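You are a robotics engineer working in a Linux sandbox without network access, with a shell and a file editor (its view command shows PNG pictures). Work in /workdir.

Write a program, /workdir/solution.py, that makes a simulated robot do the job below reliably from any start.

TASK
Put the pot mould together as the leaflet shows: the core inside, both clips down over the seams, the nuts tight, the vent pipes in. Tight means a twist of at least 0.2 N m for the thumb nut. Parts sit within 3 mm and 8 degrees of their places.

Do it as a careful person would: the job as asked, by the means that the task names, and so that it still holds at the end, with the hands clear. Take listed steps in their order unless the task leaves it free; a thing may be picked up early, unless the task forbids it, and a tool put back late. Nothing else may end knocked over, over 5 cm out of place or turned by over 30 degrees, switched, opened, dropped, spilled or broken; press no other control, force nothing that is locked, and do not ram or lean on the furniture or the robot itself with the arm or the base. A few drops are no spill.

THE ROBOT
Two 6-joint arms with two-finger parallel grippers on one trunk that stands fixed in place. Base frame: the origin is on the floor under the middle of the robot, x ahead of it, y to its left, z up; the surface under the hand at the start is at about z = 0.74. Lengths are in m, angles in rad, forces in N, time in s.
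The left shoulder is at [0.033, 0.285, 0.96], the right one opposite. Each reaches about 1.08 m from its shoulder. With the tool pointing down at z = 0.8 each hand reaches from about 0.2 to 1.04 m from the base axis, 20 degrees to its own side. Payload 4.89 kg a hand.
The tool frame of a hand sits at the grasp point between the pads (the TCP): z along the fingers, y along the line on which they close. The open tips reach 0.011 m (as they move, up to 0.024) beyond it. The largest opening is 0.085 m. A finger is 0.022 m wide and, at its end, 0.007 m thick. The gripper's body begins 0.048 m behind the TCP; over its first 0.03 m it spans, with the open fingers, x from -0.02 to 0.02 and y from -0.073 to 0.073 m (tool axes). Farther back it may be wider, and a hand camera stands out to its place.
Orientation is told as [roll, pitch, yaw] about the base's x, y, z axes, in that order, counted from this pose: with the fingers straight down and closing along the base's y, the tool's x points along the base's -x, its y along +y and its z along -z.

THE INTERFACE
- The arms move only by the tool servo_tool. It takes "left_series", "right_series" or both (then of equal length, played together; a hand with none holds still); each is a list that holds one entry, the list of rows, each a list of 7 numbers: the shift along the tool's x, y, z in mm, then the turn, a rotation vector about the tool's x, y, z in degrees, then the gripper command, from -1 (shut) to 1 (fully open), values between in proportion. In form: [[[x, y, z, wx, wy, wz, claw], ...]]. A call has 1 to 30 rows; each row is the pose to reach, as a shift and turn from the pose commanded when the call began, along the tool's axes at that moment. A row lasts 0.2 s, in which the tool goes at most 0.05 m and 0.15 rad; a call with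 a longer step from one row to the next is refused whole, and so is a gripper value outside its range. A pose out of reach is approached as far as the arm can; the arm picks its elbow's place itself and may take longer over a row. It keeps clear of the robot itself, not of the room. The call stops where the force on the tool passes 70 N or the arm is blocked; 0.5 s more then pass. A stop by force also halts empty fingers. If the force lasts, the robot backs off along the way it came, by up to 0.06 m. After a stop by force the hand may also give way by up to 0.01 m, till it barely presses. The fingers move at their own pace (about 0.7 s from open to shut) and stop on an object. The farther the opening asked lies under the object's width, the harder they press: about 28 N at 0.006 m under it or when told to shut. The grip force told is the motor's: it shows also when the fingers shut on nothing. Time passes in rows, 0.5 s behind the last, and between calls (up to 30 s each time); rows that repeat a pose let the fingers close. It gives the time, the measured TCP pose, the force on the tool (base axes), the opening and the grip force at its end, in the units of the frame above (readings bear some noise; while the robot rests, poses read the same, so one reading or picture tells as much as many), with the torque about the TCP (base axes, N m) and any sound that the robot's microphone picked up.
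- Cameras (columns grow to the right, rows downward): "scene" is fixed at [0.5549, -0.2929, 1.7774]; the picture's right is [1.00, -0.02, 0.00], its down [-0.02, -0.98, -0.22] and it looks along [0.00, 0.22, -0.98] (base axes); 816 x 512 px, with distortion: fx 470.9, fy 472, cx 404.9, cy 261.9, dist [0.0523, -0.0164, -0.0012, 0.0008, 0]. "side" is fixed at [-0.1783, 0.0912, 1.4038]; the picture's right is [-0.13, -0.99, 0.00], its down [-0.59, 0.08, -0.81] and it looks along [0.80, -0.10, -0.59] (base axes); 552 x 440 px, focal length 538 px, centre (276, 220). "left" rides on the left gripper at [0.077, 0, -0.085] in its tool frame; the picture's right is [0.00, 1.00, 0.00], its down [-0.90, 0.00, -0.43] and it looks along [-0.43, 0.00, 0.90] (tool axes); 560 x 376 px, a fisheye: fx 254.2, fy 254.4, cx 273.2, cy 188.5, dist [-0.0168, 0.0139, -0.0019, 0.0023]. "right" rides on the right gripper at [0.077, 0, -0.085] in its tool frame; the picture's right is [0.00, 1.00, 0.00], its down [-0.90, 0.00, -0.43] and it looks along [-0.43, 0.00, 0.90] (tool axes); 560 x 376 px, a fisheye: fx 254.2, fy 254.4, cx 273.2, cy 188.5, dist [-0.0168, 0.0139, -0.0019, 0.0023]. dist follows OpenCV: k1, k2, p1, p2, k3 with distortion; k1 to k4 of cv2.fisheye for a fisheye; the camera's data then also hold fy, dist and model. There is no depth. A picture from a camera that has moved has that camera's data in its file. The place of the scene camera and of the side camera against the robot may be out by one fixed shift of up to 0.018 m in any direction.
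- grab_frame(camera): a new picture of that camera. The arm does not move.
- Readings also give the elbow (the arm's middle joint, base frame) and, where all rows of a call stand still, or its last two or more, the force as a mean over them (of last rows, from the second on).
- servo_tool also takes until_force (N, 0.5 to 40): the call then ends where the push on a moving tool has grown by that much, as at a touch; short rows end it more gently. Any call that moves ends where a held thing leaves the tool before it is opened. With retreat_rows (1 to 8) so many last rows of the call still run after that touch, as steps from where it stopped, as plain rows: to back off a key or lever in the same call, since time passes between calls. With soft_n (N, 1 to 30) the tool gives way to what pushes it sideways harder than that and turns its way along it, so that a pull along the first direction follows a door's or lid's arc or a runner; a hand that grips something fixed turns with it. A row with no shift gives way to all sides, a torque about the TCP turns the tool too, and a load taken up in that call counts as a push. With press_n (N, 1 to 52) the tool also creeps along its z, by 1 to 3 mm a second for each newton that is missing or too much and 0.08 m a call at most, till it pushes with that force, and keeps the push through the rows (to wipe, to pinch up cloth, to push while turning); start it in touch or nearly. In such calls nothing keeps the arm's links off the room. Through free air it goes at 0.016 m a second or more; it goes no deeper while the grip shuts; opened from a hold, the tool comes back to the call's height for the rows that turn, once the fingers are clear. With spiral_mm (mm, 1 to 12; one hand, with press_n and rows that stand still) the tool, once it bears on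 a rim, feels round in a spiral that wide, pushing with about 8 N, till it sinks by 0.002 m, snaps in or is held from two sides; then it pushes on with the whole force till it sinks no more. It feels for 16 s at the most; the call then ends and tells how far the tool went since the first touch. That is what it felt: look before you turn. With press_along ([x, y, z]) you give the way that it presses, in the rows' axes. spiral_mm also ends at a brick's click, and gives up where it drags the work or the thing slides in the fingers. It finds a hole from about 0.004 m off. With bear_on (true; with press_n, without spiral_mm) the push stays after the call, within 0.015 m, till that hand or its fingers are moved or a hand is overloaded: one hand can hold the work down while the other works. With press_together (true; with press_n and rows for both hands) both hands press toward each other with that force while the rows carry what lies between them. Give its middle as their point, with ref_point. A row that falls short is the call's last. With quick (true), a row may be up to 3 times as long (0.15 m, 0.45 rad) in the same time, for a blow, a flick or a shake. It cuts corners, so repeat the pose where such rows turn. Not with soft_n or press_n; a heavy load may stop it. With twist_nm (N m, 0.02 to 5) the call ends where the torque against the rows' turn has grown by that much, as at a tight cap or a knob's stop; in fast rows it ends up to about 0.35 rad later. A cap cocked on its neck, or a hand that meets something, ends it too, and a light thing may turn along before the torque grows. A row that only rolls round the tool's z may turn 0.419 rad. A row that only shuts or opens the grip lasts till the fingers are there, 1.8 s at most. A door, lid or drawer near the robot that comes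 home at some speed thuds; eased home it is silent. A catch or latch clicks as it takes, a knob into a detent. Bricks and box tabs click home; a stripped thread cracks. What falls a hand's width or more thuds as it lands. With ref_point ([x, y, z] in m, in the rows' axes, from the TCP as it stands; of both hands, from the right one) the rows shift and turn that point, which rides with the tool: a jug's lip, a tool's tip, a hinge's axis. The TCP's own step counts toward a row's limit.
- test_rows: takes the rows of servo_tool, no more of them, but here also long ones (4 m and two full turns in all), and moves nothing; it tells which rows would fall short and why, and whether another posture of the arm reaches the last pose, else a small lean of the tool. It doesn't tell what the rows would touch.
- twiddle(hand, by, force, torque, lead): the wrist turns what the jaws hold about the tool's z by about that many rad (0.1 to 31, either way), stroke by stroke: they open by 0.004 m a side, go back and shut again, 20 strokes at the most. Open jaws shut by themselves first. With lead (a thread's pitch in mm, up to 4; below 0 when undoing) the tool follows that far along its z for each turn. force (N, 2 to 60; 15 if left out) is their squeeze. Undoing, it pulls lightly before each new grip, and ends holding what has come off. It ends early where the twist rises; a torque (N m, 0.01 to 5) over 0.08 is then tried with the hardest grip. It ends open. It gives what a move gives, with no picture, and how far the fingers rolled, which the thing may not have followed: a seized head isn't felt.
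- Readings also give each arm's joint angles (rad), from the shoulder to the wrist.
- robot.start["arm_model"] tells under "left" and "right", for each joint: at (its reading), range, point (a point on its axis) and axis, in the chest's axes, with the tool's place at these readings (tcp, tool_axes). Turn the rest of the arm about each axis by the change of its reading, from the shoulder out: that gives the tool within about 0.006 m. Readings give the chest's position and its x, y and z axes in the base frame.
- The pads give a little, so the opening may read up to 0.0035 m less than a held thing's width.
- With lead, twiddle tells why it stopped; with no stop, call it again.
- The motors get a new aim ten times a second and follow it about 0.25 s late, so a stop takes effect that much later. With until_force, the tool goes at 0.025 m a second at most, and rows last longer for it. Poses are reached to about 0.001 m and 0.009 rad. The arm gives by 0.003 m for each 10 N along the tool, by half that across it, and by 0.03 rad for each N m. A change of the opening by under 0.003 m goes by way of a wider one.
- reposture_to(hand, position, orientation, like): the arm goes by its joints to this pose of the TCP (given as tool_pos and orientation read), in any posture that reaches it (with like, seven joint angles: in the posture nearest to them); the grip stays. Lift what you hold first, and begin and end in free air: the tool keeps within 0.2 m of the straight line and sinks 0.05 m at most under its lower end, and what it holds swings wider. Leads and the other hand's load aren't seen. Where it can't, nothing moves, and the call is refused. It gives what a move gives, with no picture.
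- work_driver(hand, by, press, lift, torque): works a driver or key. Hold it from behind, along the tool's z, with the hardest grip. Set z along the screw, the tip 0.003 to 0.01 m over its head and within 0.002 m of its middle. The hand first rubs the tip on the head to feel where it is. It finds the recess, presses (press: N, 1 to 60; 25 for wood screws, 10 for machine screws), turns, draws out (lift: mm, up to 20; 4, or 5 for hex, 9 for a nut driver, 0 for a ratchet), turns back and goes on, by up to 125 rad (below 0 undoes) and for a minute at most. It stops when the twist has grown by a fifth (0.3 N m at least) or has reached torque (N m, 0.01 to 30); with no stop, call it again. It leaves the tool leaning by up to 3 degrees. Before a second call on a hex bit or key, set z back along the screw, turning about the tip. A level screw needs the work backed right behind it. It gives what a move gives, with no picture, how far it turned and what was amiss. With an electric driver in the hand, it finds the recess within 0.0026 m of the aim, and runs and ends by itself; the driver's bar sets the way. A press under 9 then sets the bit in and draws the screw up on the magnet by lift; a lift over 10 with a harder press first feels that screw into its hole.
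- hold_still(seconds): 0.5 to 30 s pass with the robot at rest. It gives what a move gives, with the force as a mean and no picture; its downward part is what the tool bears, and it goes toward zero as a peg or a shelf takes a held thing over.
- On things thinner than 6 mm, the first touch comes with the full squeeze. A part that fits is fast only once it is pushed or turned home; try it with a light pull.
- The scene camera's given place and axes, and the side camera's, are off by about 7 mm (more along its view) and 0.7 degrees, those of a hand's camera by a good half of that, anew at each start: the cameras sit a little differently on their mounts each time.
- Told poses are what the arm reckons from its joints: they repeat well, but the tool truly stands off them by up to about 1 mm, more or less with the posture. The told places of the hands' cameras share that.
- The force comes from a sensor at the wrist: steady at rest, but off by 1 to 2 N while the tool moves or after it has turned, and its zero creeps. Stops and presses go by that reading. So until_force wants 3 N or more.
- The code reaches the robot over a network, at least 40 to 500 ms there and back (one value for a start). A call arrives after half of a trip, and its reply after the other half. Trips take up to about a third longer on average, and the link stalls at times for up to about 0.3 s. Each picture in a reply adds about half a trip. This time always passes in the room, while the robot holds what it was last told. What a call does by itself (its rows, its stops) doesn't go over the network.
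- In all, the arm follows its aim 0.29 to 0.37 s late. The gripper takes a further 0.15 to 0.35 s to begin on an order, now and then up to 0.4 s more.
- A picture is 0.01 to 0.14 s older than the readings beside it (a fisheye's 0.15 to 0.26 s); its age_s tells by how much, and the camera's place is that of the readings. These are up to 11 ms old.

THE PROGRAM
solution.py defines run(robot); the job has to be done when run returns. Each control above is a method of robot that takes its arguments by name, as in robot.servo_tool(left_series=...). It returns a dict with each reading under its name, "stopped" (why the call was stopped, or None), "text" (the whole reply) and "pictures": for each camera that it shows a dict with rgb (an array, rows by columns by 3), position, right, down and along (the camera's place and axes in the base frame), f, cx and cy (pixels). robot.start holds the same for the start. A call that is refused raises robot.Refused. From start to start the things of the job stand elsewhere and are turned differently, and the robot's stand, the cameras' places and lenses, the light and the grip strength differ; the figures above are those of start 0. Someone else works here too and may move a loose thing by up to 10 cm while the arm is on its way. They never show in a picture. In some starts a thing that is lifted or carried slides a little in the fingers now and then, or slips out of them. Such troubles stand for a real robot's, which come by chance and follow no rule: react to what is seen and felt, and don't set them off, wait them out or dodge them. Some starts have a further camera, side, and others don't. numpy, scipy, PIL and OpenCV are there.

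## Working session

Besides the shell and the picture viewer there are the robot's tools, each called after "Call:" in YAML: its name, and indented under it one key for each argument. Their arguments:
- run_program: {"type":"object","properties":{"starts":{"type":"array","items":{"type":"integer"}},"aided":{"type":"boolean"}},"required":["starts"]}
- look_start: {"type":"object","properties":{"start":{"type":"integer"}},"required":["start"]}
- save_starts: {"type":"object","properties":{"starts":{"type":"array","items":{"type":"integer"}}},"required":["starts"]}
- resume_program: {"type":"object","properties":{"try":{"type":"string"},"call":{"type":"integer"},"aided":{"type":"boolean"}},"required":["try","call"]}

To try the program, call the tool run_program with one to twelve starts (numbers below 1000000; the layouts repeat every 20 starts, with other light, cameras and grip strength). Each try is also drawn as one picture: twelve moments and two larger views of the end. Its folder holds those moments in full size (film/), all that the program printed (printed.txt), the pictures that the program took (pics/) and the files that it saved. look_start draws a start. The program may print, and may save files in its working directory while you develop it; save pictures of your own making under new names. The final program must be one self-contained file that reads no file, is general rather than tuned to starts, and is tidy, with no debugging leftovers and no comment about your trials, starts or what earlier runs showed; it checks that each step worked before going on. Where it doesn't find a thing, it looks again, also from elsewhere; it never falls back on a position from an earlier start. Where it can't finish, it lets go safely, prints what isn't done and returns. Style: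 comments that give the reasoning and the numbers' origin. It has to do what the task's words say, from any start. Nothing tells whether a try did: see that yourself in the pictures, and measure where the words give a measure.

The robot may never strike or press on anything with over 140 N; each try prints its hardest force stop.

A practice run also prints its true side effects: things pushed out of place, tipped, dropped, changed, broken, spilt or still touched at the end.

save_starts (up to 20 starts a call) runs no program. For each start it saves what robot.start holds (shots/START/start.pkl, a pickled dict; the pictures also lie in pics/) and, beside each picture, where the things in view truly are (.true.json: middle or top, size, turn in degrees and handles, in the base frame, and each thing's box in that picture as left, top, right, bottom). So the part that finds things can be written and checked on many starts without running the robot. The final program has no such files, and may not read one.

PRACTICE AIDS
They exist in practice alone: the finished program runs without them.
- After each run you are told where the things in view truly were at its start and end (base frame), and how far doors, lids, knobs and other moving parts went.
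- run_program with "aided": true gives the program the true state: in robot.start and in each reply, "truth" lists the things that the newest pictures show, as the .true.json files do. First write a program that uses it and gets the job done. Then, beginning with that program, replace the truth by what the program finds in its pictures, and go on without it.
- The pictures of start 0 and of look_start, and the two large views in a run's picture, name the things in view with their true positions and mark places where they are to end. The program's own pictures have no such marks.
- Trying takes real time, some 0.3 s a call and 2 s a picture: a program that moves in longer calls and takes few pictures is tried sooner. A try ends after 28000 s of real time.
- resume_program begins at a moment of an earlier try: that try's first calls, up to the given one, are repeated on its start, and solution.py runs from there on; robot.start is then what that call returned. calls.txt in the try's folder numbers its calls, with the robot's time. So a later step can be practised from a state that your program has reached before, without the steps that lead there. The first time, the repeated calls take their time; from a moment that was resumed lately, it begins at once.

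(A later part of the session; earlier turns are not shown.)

```bash
cd /workdir && cat src/d_view.py src/e_arm.py
```

```text
# ---------------------------------------------------------------- pictures


class View:
    """One picture with its camera. `told` is the camera's pose as the robot tells it."""

    def __init__(self, picture, mount=None):
        self.rgb = np.asarray(picture["rgb"])
        axes = np.array([picture["right"], picture["down"], picture["along"]], float).T
        self.told = shift(*np.array(picture["position"]) * 1000)
        self.told[:3, :3] = Rotation.from_matrix(axes).as_matrix()
        self.pose = self.told if mount is None else self.told @ mount
        self.focal = np.array([picture["f"], picture.get("fy", picture["f"])], float)
        self.centre = np.array([picture["cx"], picture["cy"]], float)
        self.fisheye = picture.get("model") == "fisheye"
        self.dist = np.array(picture.get("dist", np.zeros(5)), float)
        self.size = np.array(self.rgb.shape[1::-1])
        self.smooth = cv2.GaussianBlur(self.rgb.astype(np.float32), (0, 0), 0.6)
        self.screens = []  # (shape, pose) of what is known to stand in the way
        self._tones = None

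    def tones(self):
        """Hue (degrees), saturation and brightness, with the pale table taken as white."""
        if self._tones is None:
            high, low = self.smooth.max(2), self.smooth.min(2)
            pale = (low > 0.62 * high) & (high > 110)
            white = np.median(self.smooth[pale], 0) if pale.any() else 200
            self._tones = cv2.split(cv2.cvtColor(np.float32(self.smooth / white), cv2.COLOR_RGB2HSV))
        return self._tones

    def lens(self, points):
        """Pixels of points given in the camera's frame."""
        k = self.dist
        if self.fisheye:
            r = np.maximum(np.hypot(points[..., 0], points[..., 1]), 1e-9)
            a = np.arctan2(r, points[..., 2])
            s = a * a
            flat = points[..., :2] * (a * (1 + s * (k[0] + s * (k[1] + s * (k[2] + s * k[3])))) / r)[..., None]
        else:
            flat = np.clip(points[..., :2] / np.maximum(points[..., 2:], 1.0), -1.3, 1.3)
            x, y = flat[..., 0], flat[..., 1]
            s = x * x + y * y
            flat = flat * (1 + s * (k[0] + s * (k[1] + s * k[4])))[..., None] + np.stack(
                [2 * k[2] * x * y + k[3] * (s + 2 * x * x), k[2] * (s + 2 * y * y) + 2 * k[3] * x * y], -1)
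        return flat * self.focal + self.centre

    def pixels(self, points):
        return self.lens(carry(inv(self.pose), points))

    def ground(self, pixels, height):
        """Where the rays through these pixels meet a level plane."""
        camera = np.array([[self.focal[0], 0, self.centre[0]], [0, self.focal[1], self.centre[1]], [0, 0, 1]])
        undo = cv2.fisheye.undistortPoints if self.fisheye else cv2.undistortPoints
        flat = undo(np.asarray(pixels, float).reshape(-1, 1, 2), camera, self.dist)[:, 0]
        rays = np.c_[flat, np.ones(len(flat))] @ self.pose[:3, :3].T
        eye = place_of(self.pose)
        return eye + rays * ((height - eye[2]) / np.minimum(rays[:, 2], -1e-3))[:, None]

    def inside(self, pixels, margin=3):
        good = ((pixels > margin) & (pixels < self.size - 1 - margin)).all(-1)
        if self.fisheye:  # its round field ends about 1.08 rad from the axis
            good &= np.linalg.norm((pixels - self.centre) / self.focal, axis=-1) < 1.05
        return good

    def sample(self, image, pixels):
        flat = pixels.reshape(-1, pixels.shape[-2], 2).astype(np.float32)
        values = cv2.remap(image, flat, None, cv2.INTER_CUBIC, borderMode=cv2.BORDER_REPLICATE)
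        return values.reshape(pixels.shape[:-1] + image.shape[2:])

    def open_to(self, points, others=()):
        """Which of these points are in the picture and not behind something known."""
        good = self.inside(self.pixels(points))
        for shape, pose in (*self.screens, *others):
            back = inv(pose)
            good[good] = ~shape.hides(carry(back, points[good]), carry(back, place_of(self.pose)))
        return good


class Trace:
    """The edges of one shape as one picture shows them near a guessed pose."""

    def __init__(self, view, shape, pose, others, reach):
        self.view = view
        points, ways = shape.seen_edges(carry(inv(pose), place_of(view.pose)))
        at = view.pixels(carry(pose, points))
        tangent = view.pixels(carry(pose, points + ways)) - at
        scale = view.focal[0] / np.linalg.norm(carry(pose, points) - place_of(view.pose), axis=1)
        # An edge that points at the camera has no direction in the picture.
        keep = view.open_to(carry(pose, points), others) & (np.linalg.norm(tangent, axis=1) > 0.3 * scale)
        self.points, at, tangent = points[keep], at[keep], unit(tangent[keep])
        self.normal = tangent[:, ::-1] * (1, -1)
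        self.target, self.weight = at, np.zeros(len(at))
        if len(at):
            self._search(at, tangent, reach)

    def _search(self, at, tangent, reach):
        """Takes for each point the strongest change of colour across its edge, nearer ones first."""
        steps = np.arange(-reach - 1, reach + 1.01, 0.25)
        line = at[:, None] + steps[:, None] * self.normal[:, None]
        profile = sum(self.view.sample(self.view.smooth, line + s * tangent[:, None]) for s in (-1, 0, 1)) / 3
        slope = np.linalg.norm(profile[:, 4:] - profile[:, :-4], axis=2)
        steps = steps[2:-2]
        mid = slope[:, 1:-1]
        peaks = (mid >= slope[:, :-2]) & (mid > slope[:, 2:])
        merit = peaks * np.minimum(mid, 25 + 0.2 * mid) * np.exp(-(steps[1:-1] / reach) ** 2)
        k, rows = merit.argmax(1) + 1, np.arange(len(at))
        a, b, c = slope[rows, k - 1], slope[rows, k], slope[rows, k + 1]
        offset = steps[k] + 0.125 * (a - c) / np.minimum(a - 2 * b + c, -1e-6)
        # Grain alone gives slopes of up to about 4 grey levels a pixel.
        self.weight = np.clip((b - 4) / 14, 0, 1) * (merit.max(1) > 0)
        self.target = at + np.where(self.weight > 0, offset, 0)[:, None] * self.normal

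    def misses(self, camera, pose):
        """Pixels by which each edge point misses its match."""
        return ((self.view.lens(carry(inv(camera) @ pose, self.points)) - self.target) * self.normal).sum(1)


def fit(stage, spread, reaches=(5, 3, 2, 1.5, 1.5)):
    """Moves shapes (and cameras) till their edges lie on those in the pictures.

    stage(x) lists (view, camera pose, [(shape, pose), ...]) for the unknowns x, which start at
    zero and are expected within `spread`. Returns x, each shape's share of matched edges and
    the number of edge points that were in view.
    """
    spread = np.asarray(spread, float)
    x = np.zeros(len(spread))
    for reach in reaches:
        traces = []
        for view, camera, things in stage(x):
            view.pose = camera
            traces += [Trace(view, shape, pose, things[:k] + things[k + 1:], reach)
                       for k, (shape, pose) in enumerate(things)]
        strength = np.concatenate([trace.weight for trace in traces])

        def misses(at):
            pairs = [(camera, pose) for _, camera, things in stage(at) for _, pose in things]
            return np.concatenate([trace.misses(*pair) for trace, pair in zip(traces, pairs)])

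        miss = misses(x)
        slopes = np.stack([(misses(x + step) - miss) / 1e-3 for step in np.diag(spread * 1e-3)], 1)
        change = np.zeros(len(x))
        for width in (reach, reach / 2, reach / 3, reach / 3):
            # Neighbouring points share their errors, so each counts as one of 0.7 px.
            weight = strength / (1 + ((miss + slopes @ change) / width) ** 2) ** 2 / 0.7 ** 2
            change = -np.linalg.solve(slopes.T @ (slopes * weight[:, None]) + np.eye(len(x)),
                                      slopes.T @ (miss * weight) + x / spread)
        x = x + change * spread
    matched = (np.abs(misses(x)) < 0.8) * np.minimum(2 * strength, 1)
    return x, float(matched.mean()) if len(matched) else 0.0, len(matched)


# ---------------------------------------------------------------- arms

DOWN = turn(y=math.pi)  # the tool with its fingers straight down and no yaw
WRIST = 2.85  # the last joint turns 3.05 rad either way; the rest is margin


class Trouble(Exception):
    """A step did not work; it may be tried again."""


def upright(x, y, z, yaw):
    return shift(x, y, z) @ turn(z=yaw) @ DOWN


def claw_for(width):
    return float(np.clip(width / 42.5 - 1, -1, 1))


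def tip_reach(width):
    """How far the tips stand beyond the TCP: they swing on 57 mm links, from 24 mm to 11 mm."""
    return math.sqrt(57 ** 2 - (width / 2 - 5.5) ** 2) - 33


def finger_boxes(width):
    """The fingers as boxes (low corner, high corner) in the tool's frame, from the tips up."""
    tip, gap = tip_reach(width), width / 2
    boxes = [((-11, gap, tip - 14), (11, gap + 8, tip)),
             ((-11, gap, tip - 38), (11, gap + 15, tip - 14)),
             ((-19, max(gap - 4, 4), -78), (19, 52 + gap / 2, tip - 38))]
    return np.vstack([boxes, [((low[0], -high[1], low[2]), (high[0], -low[1], high[2])) for low, high in boxes]])


def hand_boxes(width):
    return np.vstack([finger_boxes(width), [((-20, -40, -78), (20, 40, -48)),  # palm
                                            ((-42, -42, -260), (42, 42, -75)),  # body
                                            ((40, -16, -112), (95, 16, -68)),  # camera
                                            ((-68, -18, -135), (-40, 18, -90))]])  # plug at the back


def points_in(boxes, count=2):
    """So many points along each side of the boxes: with two, their corners."""
    steps = np.indices((count,) * 3).reshape(3, -1).T / (count - 1)
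    return (boxes[:, :1] + steps * (boxes[:, 1:] - boxes[:, :1])).reshape(-1, 3)


def room_for(tool, width, points):
    """How far the hand stays from these points as it comes along its fingers; below zero it hits them."""
    near = (points - tool[:3, 3]) @ tool[:3, :3]
    x, y, z = near[(np.abs(near[:, 0]) < 110) & (np.abs(near[:, 1]) < 90) & (near[:, 2] < 35)].T
    low, high = hand_boxes(width).transpose(1, 2, 0)[..., None]
    return np.max([low[0] - x, x - high[0], low[1] - y, y - high[1], z - high[2]], 0).min(initial=10)


class Box:
    """A box as a screen in front of a camera."""

    def __init__(self, low, high):
        self.low, self.high = low, high

    def hides(self, points, eye):
        with np.errstate(divide="ignore", invalid="ignore"):
            ends = np.stack([self.low - points, self.high - points]) / (eye - points)
        return np.maximum(np.nanmax(ends.min(0), axis=1), 0) < np.minimum(np.nanmin(ends.max(0), axis=1), 1)


class Arm:
    def __init__(self, robot, name):
        self.robot, self.name = robot, name
        self.side = 1 if name == "left" else -1
        self.reply = robot.start
        self.aim = self.pose()  # the commanded pose, from which rows count
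        self.claw = 1.0
        self.lens_on_tool = inv(self.aim) @ View(robot.start["pictures"][name]).told
        self.mount = np.eye(4)  # the camera's true pose, from its told one
        self.off_centre = 0.0  # where along the tool's y the fingers were last seen to meet
        self.root = np.array(robot.start["arm_model"][name]["point"][0][:2]) * 1000

    def read(self, what):
        return np.array(self.reply[f"{self.name}_{what}"], float)

    def pose(self):
        pose = shift(*self.read("tool_pos") * 1000)
        pose[:3, :3] = Rotation.from_euler("xyz", self.read("orientation")).as_matrix()
        return pose @ DOWN

    def width(self):
        return float(self.read("gripper_width")) * 1000

    def heading(self, place):
        """The yaw at which the wrist is in the middle of its range; it sits 133 mm beside the arm."""
        x, y = place[:2] - self.root
        return math.atan2(y, x) + self.side * math.asin(min(1, 133 / math.hypot(x, y)))

    def angles(self, pose):
        """A pose's lean (about the level axes, as yawed) and its yaw within the wrist's range."""
        turned = pose @ DOWN
        x, y, z, w = Rotation.from_matrix(turned[:3, :3]).as_quat()
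        heading = self.heading(place_of(pose))
        yaw = heading + wrap(2 * math.atan2(z, w) - heading)
        return np.r_[turn_of(turn(z=-yaw) @ turned)[:2], yaw]

    def level(self, pose, height):
        """The hand pointing straight down over this pose, at this height at least."""
        return upright(*pose[:2, 3], max(pose[2, 3], height), self.angles(pose)[2])

    def wrist(self, pose):
        return self.angles(pose)[2] - self.heading(place_of(pose))

    def housings(self, pose):
        """The middles of the wrist's three joint housings, by the arm's model; their radius is 60 mm."""
        heading = self.heading(place_of(pose))
        leftward = np.array([-math.sin(heading), math.cos(heading), 0])
        last = carry(pose, (0, 0, -242))
        middle = last + 100 * unit(np.cross(leftward, pose[:3, 2]))
        return np.array([last, middle, middle + 127 * self.side * leftward])

    def line(self, start, end, step):
        """Poses from one to the other, never turning through the wrist's end stop."""
        a, b = (np.r_[place_of(pose), self.angles(pose)] for pose in (start, end))
        count = int(max(norm((b - a)[:3]) / step, (norm((b - a)[3:5]) + abs((b - a)[5])) / 0.14)) + 1
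        return [shift(*p[:3]) @ turn(z=p[5]) @ turn(*p[3:5]) @ DOWN for p in np.linspace(a, b, count + 1)[1:]]

    def series(self, poses):
        """The poses as rows. Past half a turn a rotation vector grows on, where it would flip."""
        rows, last = [], np.zeros(3)
        for step in inv(self.aim) @ np.array(poses):
            last = min((turn_of(step), turn_of(step) - math.tau * unit(turn_of(step))), key=lambda v: norm(v - last))
            rows.append([*map(float, place_of(step)), *map(float, np.degrees(last)), self.claw])
        return {f"{self.name}_series": [rows]}

    def reaches(self, *targets):
        poses = [self.aim]
        for target in targets:
            line = self.line(poses[-1], target, 200)
            poses += line[::-(len(line) // 4 + 1)][::-1]
        try:
            return "every row is in reach" in self.robot.test_rows(**self.series(poses[1:]))["text"]
        except self.robot.Refused:
            return False

    def play(self, poses, **options):
        """Runs through these poses. Returns why it stopped, if it did."""
        while poses:
            count = next((k for k, pose in enumerate(poses[:30]) if not close(pose, self.aim, math.inf, 3)), 30)
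            batch, poses = poses[:count], poses[count:]
            self.reply = self.robot.servo_tool(**self.series(batch), **options)
            lag = inv(batch[-1]) @ self.pose()
            if self.reply["stopped"] or norm(place_of(lag)) > 2.5 or norm(turn_of(lag)) > 0.02:
                self.aim = self.pose()
                if "left the tool" in (self.reply["stopped"] or ""):
                    raise Trouble("the part slipped out of the fingers")
                return self.reply["stopped"] or "it fell short"
            # Joints stick by a fraction of a millimetre either way, so one reading tells only a
            # little about where the commanded pose is.
            self.aim = batch[-1] @ nudge(0.3 * np.r_[place_of(lag), turn_of(lag)])
        return None

    def go(self, *targets, step=35, halts=True):
        """Through free air, by way of these poses. Halting at each keeps it from cutting corners."""
        for _ in range(3):
            poses = [self.aim]
            for target in targets:
                if not close(target, poses[-1], 0.05, 1e-3):
                    upward = bool(target[2, 3] > poses[-1][2, 3] + 5)
                    poses += self.line(poses[-1], target, step) + [target] * (halts or upward)
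            why = self.play(poses[1:] + [targets[-1]] * (not halts or len(poses) == 1))
            if not why:
                return
            if self.reply["stopped"] or norm(place_of(self.aim) - place_of(targets[-1])) > 10:
                break
            targets = targets[-1:]
        raise Trouble(f"the {self.name} hand did not arrive: {why}")

    def touch(self, target, force):
        """Goes gently toward a pose; True if it met something on the way."""
        return bool(self.play(self.line(self.aim, target, 5) + [target], until_force=force))

    def press(self, force, **options):
        """Pushes straight down."""
        down = [float(v) for v in -self.aim[2, :3]]
        self.play([self.aim] * 3, press_n=force, press_along=down, **options)
        self.aim = self.pose()

    def grip(self, width):
        self.claw = claw_for(width)
        self.play([self.aim])

    def look(self):
        view = View(self.robot.grab_frame(camera=self.name)["pictures"][self.name], self.mount)
        view.tool, view.opening = view.told @ inv(self.lens_on_tool), self.width()
        view.screens = [(Box(low - (1, 0, 1), high + (1, 0, 1)), view.tool)
                        for low, high in finger_boxes(self.width())]
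        return view
```

```bash
cd /workdir && cat src/f_find.py src/f_fall.py
```

```text
# ---------------------------------------------------------------- the parts


class Kind:
    """One kind of thing, with what is needed to find, hold and fit it.

    hue: its range of hues in degrees (None: black). vivid: saturations at which to cut it out.
    alike: the turns that leave it as it was, but for those of a round part about its axis.
    grip: the tool in its frame. width: what the fingers then span.
    seat: its place in the base's frame; a half turn gives the other one.
    entry: the height of its foot over the table at which it meets its pin, stud, seam or hole.
    pinches: other places to hold it by when it has fallen, as (middle, line of closing, width).
    downs: its directions that may point down when it is set on the table other than upright.
    """

    def __init__(self, name, shape, hue, vivid, *, is_round=False, alike=(), count=1,
                 grip=None, width=0, seat=None, entry=0, pinches=(), downs=()):
        self.name, self.shape, self.hue, self.vivid = name, shape, hue, vivid
        self.is_round, self.alike, self.count = is_round, (turn(), *alike), count
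        self.grip, self.width, self.seat, self.entry = grip, width, seat, entry
        self.pinches, self.downs = pinches, downs

    def masks(self, view):
        """The pixels that have its colour, cut more and more strictly."""
        hue, vivid, bright = view.tones()
        if self.hue is None:  # the other parts' shady sides are as dark, but keep their colour
            return [(bright < level) & (vivid < 0.6) for level in (0.5, 0.35)]
        tinted = ((hue - self.hue[0]) % 360 < (self.hue[1] - self.hue[0]) % 360) & (bright > 0.08)
        glare = False
        if self.shape is NUT:  # brass mirrors the lamp, and then outshines the table round it
            small = cv2.resize(np.uint8(np.clip(bright * 160, 0, 255)), None, fx=0.25, fy=0.25)
            glare = bright > cv2.resize(cv2.medianBlur(small, 31), tuple(view.size)) / 160 + 0.12
        return [tinted & (vivid > level) | glare for level in self.vivid]

    def same(self, pose, other, distance, angle):
        """Whether these two poses of it differ by less than so many mm and rad."""
        steps = [inv(other) @ pose @ alike for alike in self.alike]
        return any(norm(carry(step, self.shape.middle) - self.shape.middle) < distance
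                   and (tilt_of(step) if self.is_round else norm(turn_of(step))) < angle for step in steps)

    def spins(self, count):
        return [turn(z=math.tau * k / count) for k in range(count if self.is_round else 1)]


# The grips keep the finger tips off the table and off whatever stands next to the seat. A half is
# held by its lug, right over the stud, so that pressing it down does not turn it in the fingers.
STEPS = (
    Kind("core", CORE, (325, 5), (0.3,), is_round=True,
         grip=upright(0, 0, 30, 0), width=52.5, seat=shift(z=18), entry=36,
         pinches=(((0, 0, 19), Y, 52.5), ((0, 0, 19), Z, 38)), downs=((1, 0, 0.04), (-1, 0, 0.04))),
    Kind("half", HALF, (135, 195), (0.2,), alike=(shift(z=50) @ turn(x=math.pi),), count=2,
         grip=upright(58, 0, 38, 0), width=20, seat=shift(0.3, 0, 14), entry=82.7,
         pinches=[*(((58, 0, z), Y, 20) for z in (10, 25, 40)), ((58, 0, 25), Z, 50),
                  *(((37.6 * math.cos(a), 37.6 * math.sin(a), z), (math.cos(a), math.sin(a), 0), 7.5)
                    for a in (-1, -0.7, 0.7, 1) for z in (8, 42))],
         downs=(-X, (49, 66, 0), (49, -66, 0))),
    Kind("clip", CLIP, (3, 29), (0.3, 0.45), alike=(shift(z=40) @ turn(y=math.pi),), count=2,
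         grip=upright(0, 0, 32, math.pi / 2), width=21.5, seat=shift(0, 56.7, 14), entry=64,
         pinches=[((0, 0, z), way, width) for z in (10, 20, 30) for way, width in ((X, 21.5), (Y, 14.8))],
         downs=(X, -X, Y, -Y)),
    # The plate has no side to lie on; let go while it leans on its rim, it drops onto its underside.
    Kind("plate", PLATE, (208, 250), (0.25,), alike=(turn(z=math.pi),),
         grip=upright(0, 0, 34, 0), width=36, seat=shift(z=64), entry=82.7,
         pinches=[*(((0, 0, 22), (math.cos(a), math.sin(a), 0), 36) for a in np.arange(4) * math.pi / 4),
                  *(((x, 0, 4), way, width) for x in (-60, 60) for way, width in ((Y, 26), (Z, 8))),
                  *(((0, y, 4), Z, 8) for y in (-33, 33))],
         downs=[Z, *((x * lean, y * lean, -1) for x, y in ((1, 0), (-1, 0), (0, 1), (0, -1)) for lean in (0.8, 2.7))]),
    Kind("nut", NUT, (26, 90), (0.3, 0.5), is_round=True, count=2,
         grip=upright(0, 0, 26.5, 0), width=26, seat=shift(*STUDS[0], 72), entry=82.7,
         pinches=[*(((0, 0, z), Y, 26) for z in (5.5, 8, 12)), ((0, 0, 7.5), Z, 15)], downs=(X, -X)),
    Kind("pipe", PIPE, None, (), is_round=True, count=2,
         grip=upright(0, 0, 57, 0), width=12, seat=shift(*VENTS[0], 64), entry=72,
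         pinches=[((0, 0, z), Y, 11.6) for z in (18, 32, 45)], downs=(X, -X)),
)
PIPE_RACK = Kind("rack", RACK, (27, 68), (0.12, 0.17, 0.24, 0.33))
RACK_HOLES = (shift(28, 0, 12), shift(-28, 0, 12))


class Thing:
    """A thing where it was seen. guesses: the poses that would explain the sight, best first."""

    def __init__(self, kind, guesses, score=1.0):
        self.kind, self.guesses, self.pose, self.score = kind, guesses, guesses[0], score
        self.studied = False  # whether it was seen from all sides, so that it need not stand upright

    def middle(self):
        return carry(self.pose, self.kind.shape.middle)

    def body(self):
        return self.kind.shape, self.pose


class Hold:
    """How a part sits in the fingers. The camera rides with them, so its edges keep their pixels unless it slides."""

    def __init__(self, view, part, width):
        self.part, self.width = part, width
        self.first = self.pose = inv(view.tool) @ part.pose
        trace = Trace(view, *part.body(), (), 2)
        clear = trace.weight > 0.3
        self.points, self.normal = carry(self.first, trace.points[clear]), trace.normal[clear]
        self.offset = (trace.target - view.pixels(carry(part.pose, trace.points)))[clear]
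        self.sharpest = self._sharpness(view, [np.eye(4)])[0]

    def _sharpness(self, view, slides):
        """For each slide, how clearly the picture has edges where the part's would then be."""
        at = np.array([view.pixels(carry(view.tool @ slide, self.points)) for slide in slides]) + self.offset
        tones = np.array([view.sample(view.smooth, at + step * self.normal) for step in (-2, -1, -0.5, 0.5, 1, 2)])
        before, on, after = np.linalg.norm(tones[1::2] - tones[::2], axis=-1)
        return (np.maximum(on - np.maximum(before, after), 0) / (on + 6)).mean(1)

    def follow(self, view):
        """A part slides downward, or turns between the pads about 5 mm from their tips. False if no slide fits."""
        pivot, down = (0, 0, tip_reach(self.width) - 5), -view.tool[2, :3]
        slides = np.array([shift(*down * drop) @ about(pivot, turn(y=angle))
                           for drop in np.arange(-2, 16, 0.3) for angle in np.arange(-0.2, 0.2, 0.006)])
        sharpness = self._sharpness(view, slides) / self.sharpest
        # Edges behind the part can mimic a slide, so having stayed put counts a quarter more.
        moved = np.linalg.norm((slides @ self.first - self.pose)[:, :3, 3], axis=1)
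        best = np.argmax(sharpness * (1 + 0.25 * np.exp(-(moved / 1.5) ** 2)))
        print("   in hand", place_of(slides[best] @ self.first) - place_of(self.first), round(math.degrees(turn_of(slides[best])[1]), 1), round(sharpness[best], 2))  #dev
        if sharpness[best] > 0.45:
            self.pose = slides[best] @ self.first
        return sharpness[best] > 0.35


# ---------------------------------------------------------------- finding things


def silhouette(view, shape, pose, corner, zoom, size):
    """The shape as the camera sees it, in a square window of the picture."""
    mask = np.zeros((size, size), np.uint8)
    for wall in shape.solids:
        lower, upper = np.int32((view.pixels(carry(pose, wall)) - corner) * zoom * 16)
        for face in (lower, upper, *np.stack([lower, upper, np.roll(upper, 1, 0), np.roll(lower, 1, 0)], 1)):
            cv2.fillPoly(mask, [face], 1, shift=4)
    return mask


def centre_of(mask):
    moments = cv2.moments(np.uint8(mask), True)
    return np.array([moments["m10"], moments["m01"]]) / max(moments["m00"], 1)


def explain(view, kind, outline):
    """The standing thing that would show as this patch of the picture, scored by how well they overlap."""
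    shape, size = kind.shape, 128
    middle, radius = cv2.minEnclosingCircle(outline)
    x, y, height = view.ground(middle, TABLE + shape.middle[2])[0]
    expected = shape.radius * view.focal[0] / norm((x, y, height) - place_of(view.pose))
    if not 0.5 * expected < radius < 1.4 * expected:
        return None
    zoom = 40 / max(expected, radius)
    corner = np.array(middle) - size / 2 / zoom
    window = np.array([[zoom, 0, -corner[0] * zoom], [0, zoom, -corner[1] * zoom]])
    solid = cv2.drawContours(np.zeros(view.rgb.shape[:2], np.uint8), [outline], 0, 255, -1)
    patch = np.uint8(cv2.warpAffine(solid, window, (size, size)) > 127)
    # A loose part has bare table round it; a knot in the floor or a piece of a drawing has not.
    rim = cv2.dilate(patch, np.ones((25, 25))) > cv2.dilate(patch, np.ones((15, 15)))
    _, vivid, bright = (cv2.warpAffine(tone, window, (size, size))[rim] for tone in view.tones())
    if np.mean((vivid < 0.3) & (bright > 0.4)) < 0.4:
        return None
    tries = []
    for yaw in np.arange(0, math.tau, math.tau if kind.is_round else math.pi / 12):
        pose = shift(x, y, TABLE) @ turn(z=yaw) @ shift(*-shape.middle[:2])
        drawn = silhouette(view, shape, pose, corner, zoom, size)
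        centres = np.array([centre_of(drawn), centre_of(patch)])
        drawn = np.roll(drawn, np.int32(np.round(centres[1] - centres[0]))[::-1], (0, 1))
        start, end = view.ground(centres / zoom + corner, height)
        tries.append(((drawn & patch).sum() / (drawn | patch).sum(), shift(*end - start) @ pose))
        if patch.sum() < 0.25 * drawn.sum():
            return None
    peaks = [this for k, this in enumerate(tries) if tries[k - 1][0] <= this[0] >= tries[(k + 1) % len(tries)][0]]
    peaks.sort(key=lambda peak: -peak[0])
    return Thing(kind, [pose for _, pose in peaks[:4]], peaks[0][0])


def sightings(view, kind, near, within):
    """The standing things of this kind that the picture shows within so many mm of a place, best first."""
    found = []
    for mask in kind.masks(view):
        for outline in cv2.findContours(np.uint8(mask), cv2.RETR_LIST, cv2.CHAIN_APPROX_NONE)[0]:
            middle = outline[:, 0].mean(0)
            if (cv2.contourArea(outline, True) < -8 and view.inside(middle, 8)
                    and norm((view.ground(middle, TABLE + 20)[0] - near)[:2]) < within):
                found.append(explain(view, kind, outline))
    things = []
    for thing in sorted((thing for thing in found if thing and thing.score > 0.45), key=lambda t: -t.score):
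        if all(norm(thing.middle() - other.middle()) > 12 for other in things):
            things.append(thing)
    return things


def colour_share(views, kind, pose, others=()):
    """Of the surface that the cameras should see of a part there, the share that has its colour."""
    skin, hits = kind.shape.skin, []
    for view in views:
        eye = carry(inv(pose), place_of(view.pose))
        points = carry(pose, skin[~kind.shape.hides(skin + 4 * unit(eye - skin), eye)])
        columns, rows = np.int32(np.round(view.pixels(points[view.open_to(points, others)]))).T
        hits += list(kind.masks(view)[0][rows, columns])
    return float(np.mean(hits)) if len(hits) > 10 else 0.0


def flat(pose, x):
    """The pose moved over the table: two shifts and a turn about the upright through it."""
    return shift(x[0], x[1]) @ about(place_of(pose), turn(z=x[2])) @ pose


def locate(view, bodies, spread, reaches=(8, 5, 3, 2, 1.5, 1.5)):
    """Slides these bodies over the table as one till they match the picture.

    Returns the first one's pose, the share of edges matched and the number of edge points in view.
    """
    first, camera = bodies[0][1], view.pose
    back = inv(first)
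    x, match, count = fit(lambda x: [(view, camera, [(shape, flat(first, x) @ back @ pose) for shape, pose in bodies])],
                          spread, reaches)
    return flat(first, x), match, count


def base_sightings(view):
    """Likely poses of the base, each with a score. It mirrors the room, so only its outline tells it."""
    cell = 2.5
    xs, ys = np.arange(150, 1000, cell), np.arange(-500, 500, cell)
    pixels = view.pixels(np.stack(np.broadcast_arrays(xs[None], ys[:, None], TABLE + 14), -1))
    top = view.sample(view.smooth, pixels).mean(2)
    slope = (cv2.Sobel(top, -1, 1, 0) + 1j * cv2.Sobel(top, -1, 0, 1)) / 8 * view.inside(pixels)
    # Squaring the slope makes an edge count the same whichever of its sides is the darker.
    edges = ndimage.gaussian_filter(slope ** 2 / (np.abs(slope) ** 2 + 3 ** 2), 0.8)
    # The upper rims of the slab and of its round boss.
    rims = BASE.edges[(BASE.edges[:, 11] == 1) & (BASE.edges[:, 2] < 20)]
    yaws, scores = np.arange(0, math.pi, 0.06), []
    for yaw in yaws:
        at = np.int32(np.round(carry(turn(z=yaw), rims[:, :3])[:, :2] / cell)) + 46
        kernel = np.zeros((93, 93), complex)
        np.add.at(kernel, (at[:, 1], at[:, 0]), ((rims[:, 6] + 1j * rims[:, 7]) * np.exp(1j * yaw)) ** 2)
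        scores.append(sum(cv2.filter2D(np.float32(part(edges)), -1, np.float32(part(kernel)))
                          for part in (np.real, np.imag)) / len(rims))
    best, which, found = np.max(scores, 0), np.argmax(scores, 0), []
    for _ in range(3):
        row, column = np.unravel_index(best.argmax(), best.shape)
        found.append((float(best.max()), shift(xs[column], ys[row], TABLE) @ turn(z=yaws[which[row, column]])))
        cv2.circle(best, (int(column), int(row)), 20, 0, -1)
    return found


# ---------------------------------------------------------------- finding what has fallen


class Votes:
    """What several pictures say for and against a part of one kind filling each point in space.

    This needs no guess of how the part lies or of what it lies on.
    """

    def __init__(self, kind, views, bodies):
        self.kind, self.views, self.bodies = kind, views, bodies
        self.sheets = [self._sheet(view) for view in views]

    def _sheet(self, view):
        """Each pixel's vote, and how far the camera sees there before something known is in the way."""
        eye, mask = place_of(view.pose), self.kind.masks(view)[0]
        depth, unsure = np.full(mask.shape, np.inf, np.float32), np.zeros(mask.shape, np.uint8)
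        for shape, pose in self.bodies:
            points = carry(pose, shape.outside)
            points = points[view.inside(view.pixels(points), 0)]
            if len(points):
                layer, distances = np.full_like(depth, np.inf), np.linalg.norm(points - eye, axis=1)
                np.minimum.at(layer, tuple(np.int32(np.round(view.pixels(points))).T[::-1]), distances)
                layer = ndimage.minimum_filter(layer, int(shape.grain * view.focal[0] / distances.min()) + 2)
                depth = np.minimum(depth, layer)
                unsure |= np.isfinite(layer) & mask & (shape is self.kind.shape)
        for box in finger_boxes(view.opening):
            corners = view.pixels(carry(view.tool, points_in(box[None])))
            cv2.fillConvexPoly(unsure, cv2.convexHull(np.int32(corners)), 1)
        # A patch too large for the part is the floor or the like, and may hide it.
        _, patches, sizes, _ = cv2.connectedComponentsWithStats(np.uint8(mask & (unsure == 0)))
        widest = 3.5 * self.kind.shape.radius * view.focal[0] / (eye[2] - TABLE - 80)
        unsure |= mask & (sizes[:, 2:4].max(1) > widest)[patches]
        return np.where(unsure | ~view.inside(np.indices(view.size).T), 0, np.where(mask, 1, -1.5)), depth

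    def count(self, near, within, cell):
        """A grid of points up to 140 mm over the table, and the votes for each."""
        axes = [np.arange(c - within, c + within, cell) for c in near[:2]]
        heights = np.arange(max(near[2] - within, TABLE - 2.5 * cell), min(near[2] + within, TABLE + 140), cell)
        grid = np.stack(np.meshgrid(*axes, heights, indexing="ij"), -1)
        votes = np.zeros(grid.shape[:3])
        for view, (vote, depth) in zip(self.views, self.sheets):
            at = tuple(np.moveaxis(np.clip(np.round(view.pixels(grid)), 0, view.size - 1).astype(int), -1, 0)[::-1])
            votes += vote[at] * (np.linalg.norm(grid - place_of(view.pose), axis=-1) < depth[at] + 4)
        free = (votes > -4) & (grid[..., 2] > TABLE)
        for shape, pose in self.bodies:
            free[free] = ~shape.holds(carry(inv(pose), grid[free]))
        return grid, np.where(free, votes, -4)

    def peaks(self, near, within):
        """Places where the pictures agree on a good share of the part's volume, best first."""
        shape, found = self.kind.shape, []
        cell, sigma = max(4, shape.radius / 8), 0.45 * shape.radius
        grid, votes = self.count(near, within, cell)
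        agreed = np.clip((votes - 1) / (len(self.views) - 1), 0, 1)
        share = ndimage.gaussian_filter(agreed, sigma / cell, mode="constant") * (2.5 * sigma) ** 3 / shape.volume
        merit = (share > 0.1) * (np.minimum(share, 0.6) + 0.1 * share)
        merit *= np.exp(-np.linalg.norm(grid[..., :2] - near[:2], axis=-1) / 400)
        while merit.max() > 0 and len(found) < 4:
            found.append(grid.reshape(-1, 3)[merit.argmax()])
            print("   peak", found[-1], round(share.ravel()[merit.argmax()], 2))  #dev
            merit[np.linalg.norm(grid[..., :2] - found[-1][:2], axis=-1) < shape.radius + 10] = 0
        return found

    def poses(self, near):
        """Tumbles the shape about a place till it fills the points with the most votes."""
        shape, dice = self.kind.shape, np.random.default_rng(0)
        cell = max(1.2, shape.radius / 24)
        grid, votes = self.count(near, 1.6 * shape.radius + 10, cell)
        points = dice.permutation(shape.skin)[:150] - shape.middle
        turns, places = Rotation.random(2000, random_state=0), np.tile(near, (2000, 1))
        for keep, step in ((800, 0.3), (300, 0.2), (100, 0.1), (60, 0.05)):
            field = ndimage.gaussian_filter(votes, 6 * step)

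            def merit(turns, places):
                at = (turns.as_matrix() @ points.T + (places - grid[0, 0, 0])[..., None]) / cell
                return ndimage.map_coordinates(field, at.transpose(1, 0, 2), order=1, cval=-4).mean(1)

            best = merit(turns, places)
            for _ in range(25):
                steps = dice.normal(size=(2, len(best), 3)) * step * dice.random((2, len(best), 1))
                new = merit(Rotation.from_rotvec(steps[0]) * turns, places + steps[1] * shape.radius)
                steps *= (new > best)[:, None]
                turns, places = Rotation.from_rotvec(steps[0]) * turns, places + steps[1] * shape.radius
                best = np.maximum(new, best)
            order = np.argsort(-best)[:keep]
            turns, places = turns[order], places[order]
        poses = []
        for spin, place in zip(turns.as_rotvec(), places):
            # Outlines hardly tell one end of a part from the other, so each find counts both ways round.
            for flip in (turn(), turn(x=math.pi), turn(y=math.pi), turn(z=math.pi)):
                pose = shift(*place) @ turn(*spin) @ shift(*-shape.middle) @ about(np.median(shape.skin, 0), flip)
                if len(poses) < 10 and not any(self.kind.same(pose, other, 6, 0.35) for other in poses):
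                    poses.append(pose)
        return poses

    def part(self, near):
        """The part at this place, by whichever pose's edges fit all the pictures best; None if none does."""
        kind, shape, fits = self.kind, self.kind.shape, []
        for guess in self.poses(near):
            def stage(x):
                return [(view, view.pose, [(shape, guess @ about(shape.middle, nudge(x)))]) for view in self.views]

            x, match, count = fit(stage, (4, 4, 4, 0.15, 0.15, 1e-4 if kind.is_round else 0.15), (5, 4, 3, 2, 1.5, 1.5))
            pose = guess @ about(shape.middle, nudge(x))
            share = colour_share(self.views, kind, pose)
            fits.append((match * share * count ** 0.25, min(match, share), pose))
        fits.sort(key=lambda entry: -entry[0])  #dev
        print("   lies", [(round(a, 2), round(m, 2), round(math.degrees(tilt_of(p)))) for a, m, p in fits[:3]], carry(fits[0][2], shape.middle))  #dev
        _, score, pose = max(fits, key=lambda entry: entry[0])
        if score < 0.5:
            return None
        # Of the poses that look alike, the most upright one; of a round part's, the one with a level y.
        pose = min((pose @ alike for alike in kind.alike), key=tilt_of)
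        if kind.is_round:
            pose = pose @ turn(z=math.atan2(pose[2, 1], pose[2, 0]))
        if tilt_of(pose) < 0.1 and pose[2, 3] < TABLE + 3:
            pose = at_height(pose @ about(shape.middle, aligning(Z, pose[2, :3])), TABLE)
        part = Thing(kind, [pose], score)
        part.studied = True
        return part
```

```bash
cd /workdir && cat src/f_plan.py src/z_dev.py
```

```text
# ---------------------------------------------------------------- what stands where, and how to move it

OPEN = 14  # mm by which the fingers open beyond a part's width
LEAN = 1.06  # rad; a hand that leans farther brings its wrist down to the table
HOPELESS = 15  # a strain from which on the hand would hit something
THREAD = 6.7  # mm that a nut stands over its seat when it rests on the start of the thread


class Move:
    """One way to move a part, to a seat (in the base's frame) or else to a rest on the table.

    grip: the tool in the part's frame. width: what the fingers then span. start: the part's pose.
    """

    def __init__(self, arm, grip, width, start, seat=None, rest=None):
        self.arm, self.grip, self.width, self.start, self.seat, self.rest = arm, grip, width, start, seat, rest


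class Bench:
    """What is known to stand on the table."""

    def __init__(self):
        self.base = None
        self.fitted = []  # (kind, pose in the base's frame)
        self.loose = []  # things seen lying about: leads for the search, and obstacles
        self.homes = []  # places where parts were laid out

    def mould(self):
        return [(BASE, self.base)] + [(kind.shape, self.base @ pose) for kind, pose in self.fitted]

    def bodies(self):
        return self.mould() + [thing.body() for thing in self.loose]

    def obstacles(self):
        return np.vstack([carry(pose, shape.outside) for shape, pose in self.bodies()])

    def top_near(self, place, within):
        points = self.obstacles()
        return points[np.linalg.norm(points[:, :2] - place[:2], axis=1) < within, 2].max(initial=TABLE)

    def behind(self, places):
        """How far places may be behind the base, toward the leaflet; the table may be turned by 0.8 rad."""
        return ((places[..., :2] - self.base[:2, 3]) @ arc(1, -0.8, 0.8).T).max(-1)

    def missing(self, kind):
        return kind.count - sum(other is kind for other, _ in self.fitted)

    def free_seats(self, kind):
        taken = [pose for other, pose in self.fitted if other is kind]
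        return [seat for seat in (kind.seat, turn(z=math.pi) @ kind.seat)
                if not any(kind.same(seat, pose, 10, math.pi) for pose in taken)]

    def seat_of(self, part):
        """The free seat that the part is already in, if any. A nut may be anywhere on its stud."""
        kind, pose = part.kind, inv(self.base) @ part.pose
        rise, limits = (THREAD / 2, (8, 0.3)) if kind.shape is NUT else (0, (2.6, 0.13))
        return next((seat for seat in self.free_seats(kind) if kind.same(pose, shift(z=rise) @ seat, *limits)), None)

    def spot(self, view, kind, near, within):
        """Loose standing things of one kind in a picture. A pipe, seen end-on, is found by way of its rack."""
        things = sightings(view, PIPE_RACK if kind.shape is PIPE else kind, near, within)
        if kind.shape is PIPE:
            racks = [(locate(view, [rack.body()], (3, 3, 0.1), (5, 3, 2, 1.5))[0], rack.score) for rack in things[:2]]
            things = [Thing(kind, [pose @ hole], score) for pose, score in racks for hole in RACK_HOLES
                      if not view.fisheye or colour_share([view], kind, pose @ hole, [(RACK, pose)]) > 0.4]
        return [thing for thing in things if (np.abs(carry(inv(self.base), thing.middle())[:2]) > BASE.high[:2]).any()]

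    def note(self, view):
        """Brings the list of loose things up to date. The work area reaches 520 mm from the base."""
        for kind in filter(self.missing, (*STEPS, PIPE_RACK)):
            things = self.spot(view, kind, place_of(self.base), 520)
            for thing in things:
                self.forget(kind, thing.middle(), 40)
            self.loose += things

    def forget(self, kind, place, within):
        self.loose = [thing for thing in self.loose if thing.kind is not kind or norm(thing.middle() - place) > within]

    def route(self, arm, target, load):
        """Poses that bring a load (points in the tool's frame) over its target.

        The way is low and leads round the mould, so that a slip is a short fall onto bare table.
        """
        def cells(points):
            return tuple(np.moveaxis(np.clip((points[..., :2] + (0, 800)) // 4, 0, 399).astype(int), -1, 0))

        points, relief = self.obstacles(), np.full((400, 400), TABLE)
        np.maximum.at(relief, cells(points), points[:, 2])
        # Things are taken as 20 mm wider all round.
        relief = ndimage.maximum_filter(relief, footprint=np.hypot(*np.indices((11, 11)) - 5) < 5.5)
        hand = points_in(hand_boxes(arm.width()), 4)
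        line = np.array([arm.aim] + arm.line(arm.aim, target, 12))
        a, b, t = line[0, :2, 3], line[-1, :2, 3], np.linspace(0, 1, len(line))[:, None]
        routes = []
        for via in [(a + b) / 2, *ring(min(220, norm(a - b)), b)[::3]]:
            path = line.copy()
            path[:, :2, 3] = (1 - t) ** 2 * a + 2 * t * (1 - t) * via + t ** 2 * b
            if self.behind(path[:, :2, 3]).max() > max(self.behind(a), self.behind(b), 60) + 10:
                continue
            loads, hands = (np.array([carry(pose, points) for pose in path]) for points in (load, hand))
            # 24 mm leave room for a part that has slid down in the fingers.
            rise = np.maximum((relief[cells(loads)] - loads[..., 2]).max(1) + 24,
                              (relief[cells(hands)] - hands[..., 2]).max(1) + 10)
            heights = ndimage.maximum_filter1d(path[:, 2, 3] + rise, 3)
            heights = np.minimum(np.maximum.accumulate(heights), np.maximum.accumulate(heights[::-1])[::-1])
            falls = loads[..., 2].min(1) + heights - path[:, 2, 3] - TABLE
            risks = 30 + falls + 2 * (relief[cells(loads.mean(1))] - TABLE)
            routes.append((np.linalg.norm(np.diff(path[:, :2, 3], axis=0), axis=1) @ risks[1:],
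                           [at_height(pose, z) for pose, z in zip(path, heights)]))
        return ranked(routes)[0][1]

    def strain(self, arm, tool, width, points):
        """How bad a pose is: too near other things, past the wrist's range, camera or wrist toward the leaflet."""
        room, lean, leaflet = room_for(tool, width + OPEN, points), tilt_of(tool @ DOWN), 0
        if lean > 0.4:
            housings = arm.housings(tool)
            room = min(room, cdist(housings, points).min() - 70, housings[:, 2].min() - TABLE - 90)
            leaflet = max(0, self.behind(housings[0]) - max(150, self.behind(place_of(tool)))) / 10
        return (2 * max(0, 5 - room) + 30 * (abs(arm.wrist(tool)) > WRIST - 0.8 * lean)
                + 0.6 * abs(wrap(yaw_of(tool @ DOWN))) + leaflet)

    def fittings(self, arms, part):
        """Moves that take a standing part straight to a seat, best first. The first arm is preferred."""
        kind, points, moves = part.kind, self.obstacles(), []
        starts = [part.pose @ spin for spin in kind.spins(24)]
        seats = [seat @ spin for seat in self.free_seats(kind) for spin in kind.spins(24)]
        for arm, grip in itertools.product(arms, (kind.grip, kind.grip @ turn(z=math.pi))):
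            first, start = ranked((self.strain(arm, start @ grip, kind.width, points), start) for start in starts)[0]
            second, seat = ranked((self.strain(arm, self.base @ seat @ grip, kind.width, points)
                                   + norm(carry(self.base @ seat, kind.shape.middle) - part.middle()) / 60, seat)
                                  for seat in seats)[0]
            stretch = max(0, norm(part.pose[:2, 3] - arm.root) - 650) / 40
            if first < HOPELESS or not part.studied:
                moves.append((first + second + stretch + 3 * (arm is not arms[0]),
                              Move(arm, grip, kind.width, start, seat)))
        print("   plan", sorted(round(m[0], 1) for m in moves))  #dev
        return [move for _, move in ranked(moves)]

    def rescues(self, arm, part):
        """Moves that take a fallen part by any pinch and set it down upright, or else as near to that as can be.

        A pipe does not stand by itself, so upright it goes straight into a vent.
        """
        kind, shape, points = part.kind, part.kind.shape, self.obstacles()
        feet = np.array([-alike[2, :3] for alike in kind.alike])
        for down in sorted(unit(np.vstack([feet, kind.downs])), key=lambda down: -(feet @ down).max()):
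            if shape is PIPE and down[2] < -0.9:
                ends = [(self.base @ seat @ spin, seat @ spin) for seat in self.free_seats(kind) for spin in kind.spins(24)]
            else:
                lying = aligning(down, -Z)
                lying = shift(*-carry(lying, shape.middle)[:2], TABLE + (shape.corners @ down).max()) @ lying
                ends = [(shift(*place) @ turn(z=yaw) @ lying, None)
                        for place in self.clearings(arm, part, points) for yaw in np.arange(0, math.tau, 0.4)]
            for grip, width in self.pinches(arm, part, points, down):
                # Far out the arm can only lean the hand toward itself, and close in only away from itself.
                options = ranked((self.strain(arm, pose @ grip, width, points)
                                  + abs(norm(arm.housings(pose @ grip)[0, :2] - arm.root) - 550) / 80, (pose, seat))
                                 for pose, seat in ends)
                for strain, (pose, seat) in options[:6:2]:
                    if strain < HOPELESS:
                        yield Move(arm, grip, width, part.pose, seat, pose)

    def pinches(self, arm, part, points, down):
        """Grips (with their widths) that take the part as it lies and can set it down on this side, best first."""
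        kind, shape, found = part.kind, part.kind.shape, []
        floor = max(TABLE, carry(part.pose, shape.corners)[:, 2].min())
        sole = math.inf if shape is PIPE and down[2] < -0.9 else (shape.corners @ down).max()
        points = points[np.linalg.norm(points - part.middle(), axis=1) < 330]
        for (middle, line, width), spin, angle in itertools.product(
                kind.pinches, kind.spins(12), np.radians(np.arange(0, 360, 7.5))):
            pinch = spin @ shift(*middle) @ aligning(Y, line) @ turn(y=angle)
            leans = np.arccos(np.clip([-part.pose[2, :3] @ pinch[:3, 2], down @ pinch[:3, 2]], -1, 1))
            for flip in (turn(), turn(z=math.pi)) if leans.max() < LEAN else ():
                options = []
                # The pinch may lie nearer to the pads' edge or tip, where it holds less well.
                for across, depth in itertools.product((0, 4, -4, 8, -8), (16, 10, 6, 3)):
                    grip = pinch @ flip @ shift(across, 0, depth - tip_reach(width))
                    hand = carry(grip, points_in(hand_boxes(width)))
                    room = min(carry(part.pose, hand)[:, 2].min() - floor, sole - (hand @ down).max())
                    if room > 1 and all(room_for(grip, width + gap, shape.outside) > 0 for gap in (7, OPEN)):
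                        options.append((abs(across) / 3 + 12 / depth + max(0, 3 - room), grip))
                options = ranked((cost + strain, grip) for cost, grip in ranked(options)[:6]
                                 if (strain := self.strain(arm, part.pose @ grip, width, points)) < HOPELESS)
                # A pinch far from the part's middle lets its weight turn it.
                found += [(cost + 3 * leans @ leans + norm(middle - shape.middle) / 15, (grip, width))
                          for cost, grip in options[:1]]
        return [option for _, option in ranked(found)]

    def clearings(self, arm, part, points):
        """The best places to set a part down. Between a part's home and the base there is sure to be table."""
        here, scored = part.middle()[:2], []
        for place in [here] + [home + f * (self.base[:2, 3] - home) for home in self.homes for f in (0, 0.2, 0.4)]:
            room = np.linalg.norm(points[:, :2] - place, axis=1).min() - part.kind.shape.radius
            stretch = max(0, abs(norm(place - arm.root) - 550) - 130)
            if room > 10:
                scored.append((0.05 * norm(place - here) + 0.3 * stretch - min(room, 70), place))
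        return [place for _, place in ranked(scored)[:3]]


import pickle
np.set_printoptions(precision=1, suppress=True, linewidth=200, legacy="1.25")
SKIP_NUTS = __SKIP__
TRUTH = []
def LOG(stage, name, view, pose):
    with open("log.pkl", "ab") as f:
        pickle.dump(dict(stage=stage, name=name, rgb=view.rgb, cam=view.pose, tool=view.tool, pose=pose, lens=(view.focal, view.centre, view.dist), truth=TRUTH[-1] if TRUTH else None, n=len(TRUTH)), f)
DROP = __DROP__
if DROP:
    _insert, _fit_part, _state = Job.insert, Job.fit_part, {}
    def fit_part(self, *a):
        _state.setdefault("dice", np.random.default_rng(int(abs(self.bench.base[:2, 3].sum()) * 1000)))
        _state["due"] = _state["dice"].random() < DROP
        _fit_part(self, *a)
    def insert(self, seat, wary):
        if _state["due"]:
            _state["due"] = False
            path = self.bench.route(self.arm, self.goal(seat), carry(self.hold.pose, self.hold.part.kind.shape.outside[::3]))
            f = _state["dice"].uniform(0.35, 1)
            n = max(2, int(len(path) * f))
            self.arm.go(*path[:n], step=20, halts=False)
            print("   INJECT", round(f, 2), place_of(inv(self.bench.base) @ self.arm.aim @ self.hold.pose))
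            self.arm.grip(self.hold.width + 8)
            self.arm.play([self.arm.aim] * 4)
            raise Trouble("injected drop")
        _insert(self, seat, wary)
    Job.insert, Job.fit_part = insert, fit_part
_run = run
def run(robot):
    class Spy:
        start, Refused = robot.start, robot.Refused
        def __getattr__(self, name):
            def call(**k):
                d = getattr(robot, name)(**k)
                if name == "grab_frame": TRUTH.append(d.get("truth"))
                elif name == "test_rows" and "every row" not in d["text"]: print("   rows", d["text"][17:110])
                elif name == "servo_tool" and "short by" in d["text"]: print("   short", [l[:160] for l in d["text"].split("\n") if "short by" in l])
                return d
            return call
    import sys, traceback
    out = sys.stdout; sys.stdout = open("dev.txt", "w", buffering=1)
    try: _run(Spy())
    except Exception: traceback.print_exc(file=sys.stdout)
    sys.stdout = out
    print("".join(l for l in open("dev.txt") if not l.startswith(("  ", "==", "cal")) and "injected" not in l)[-500:])
```

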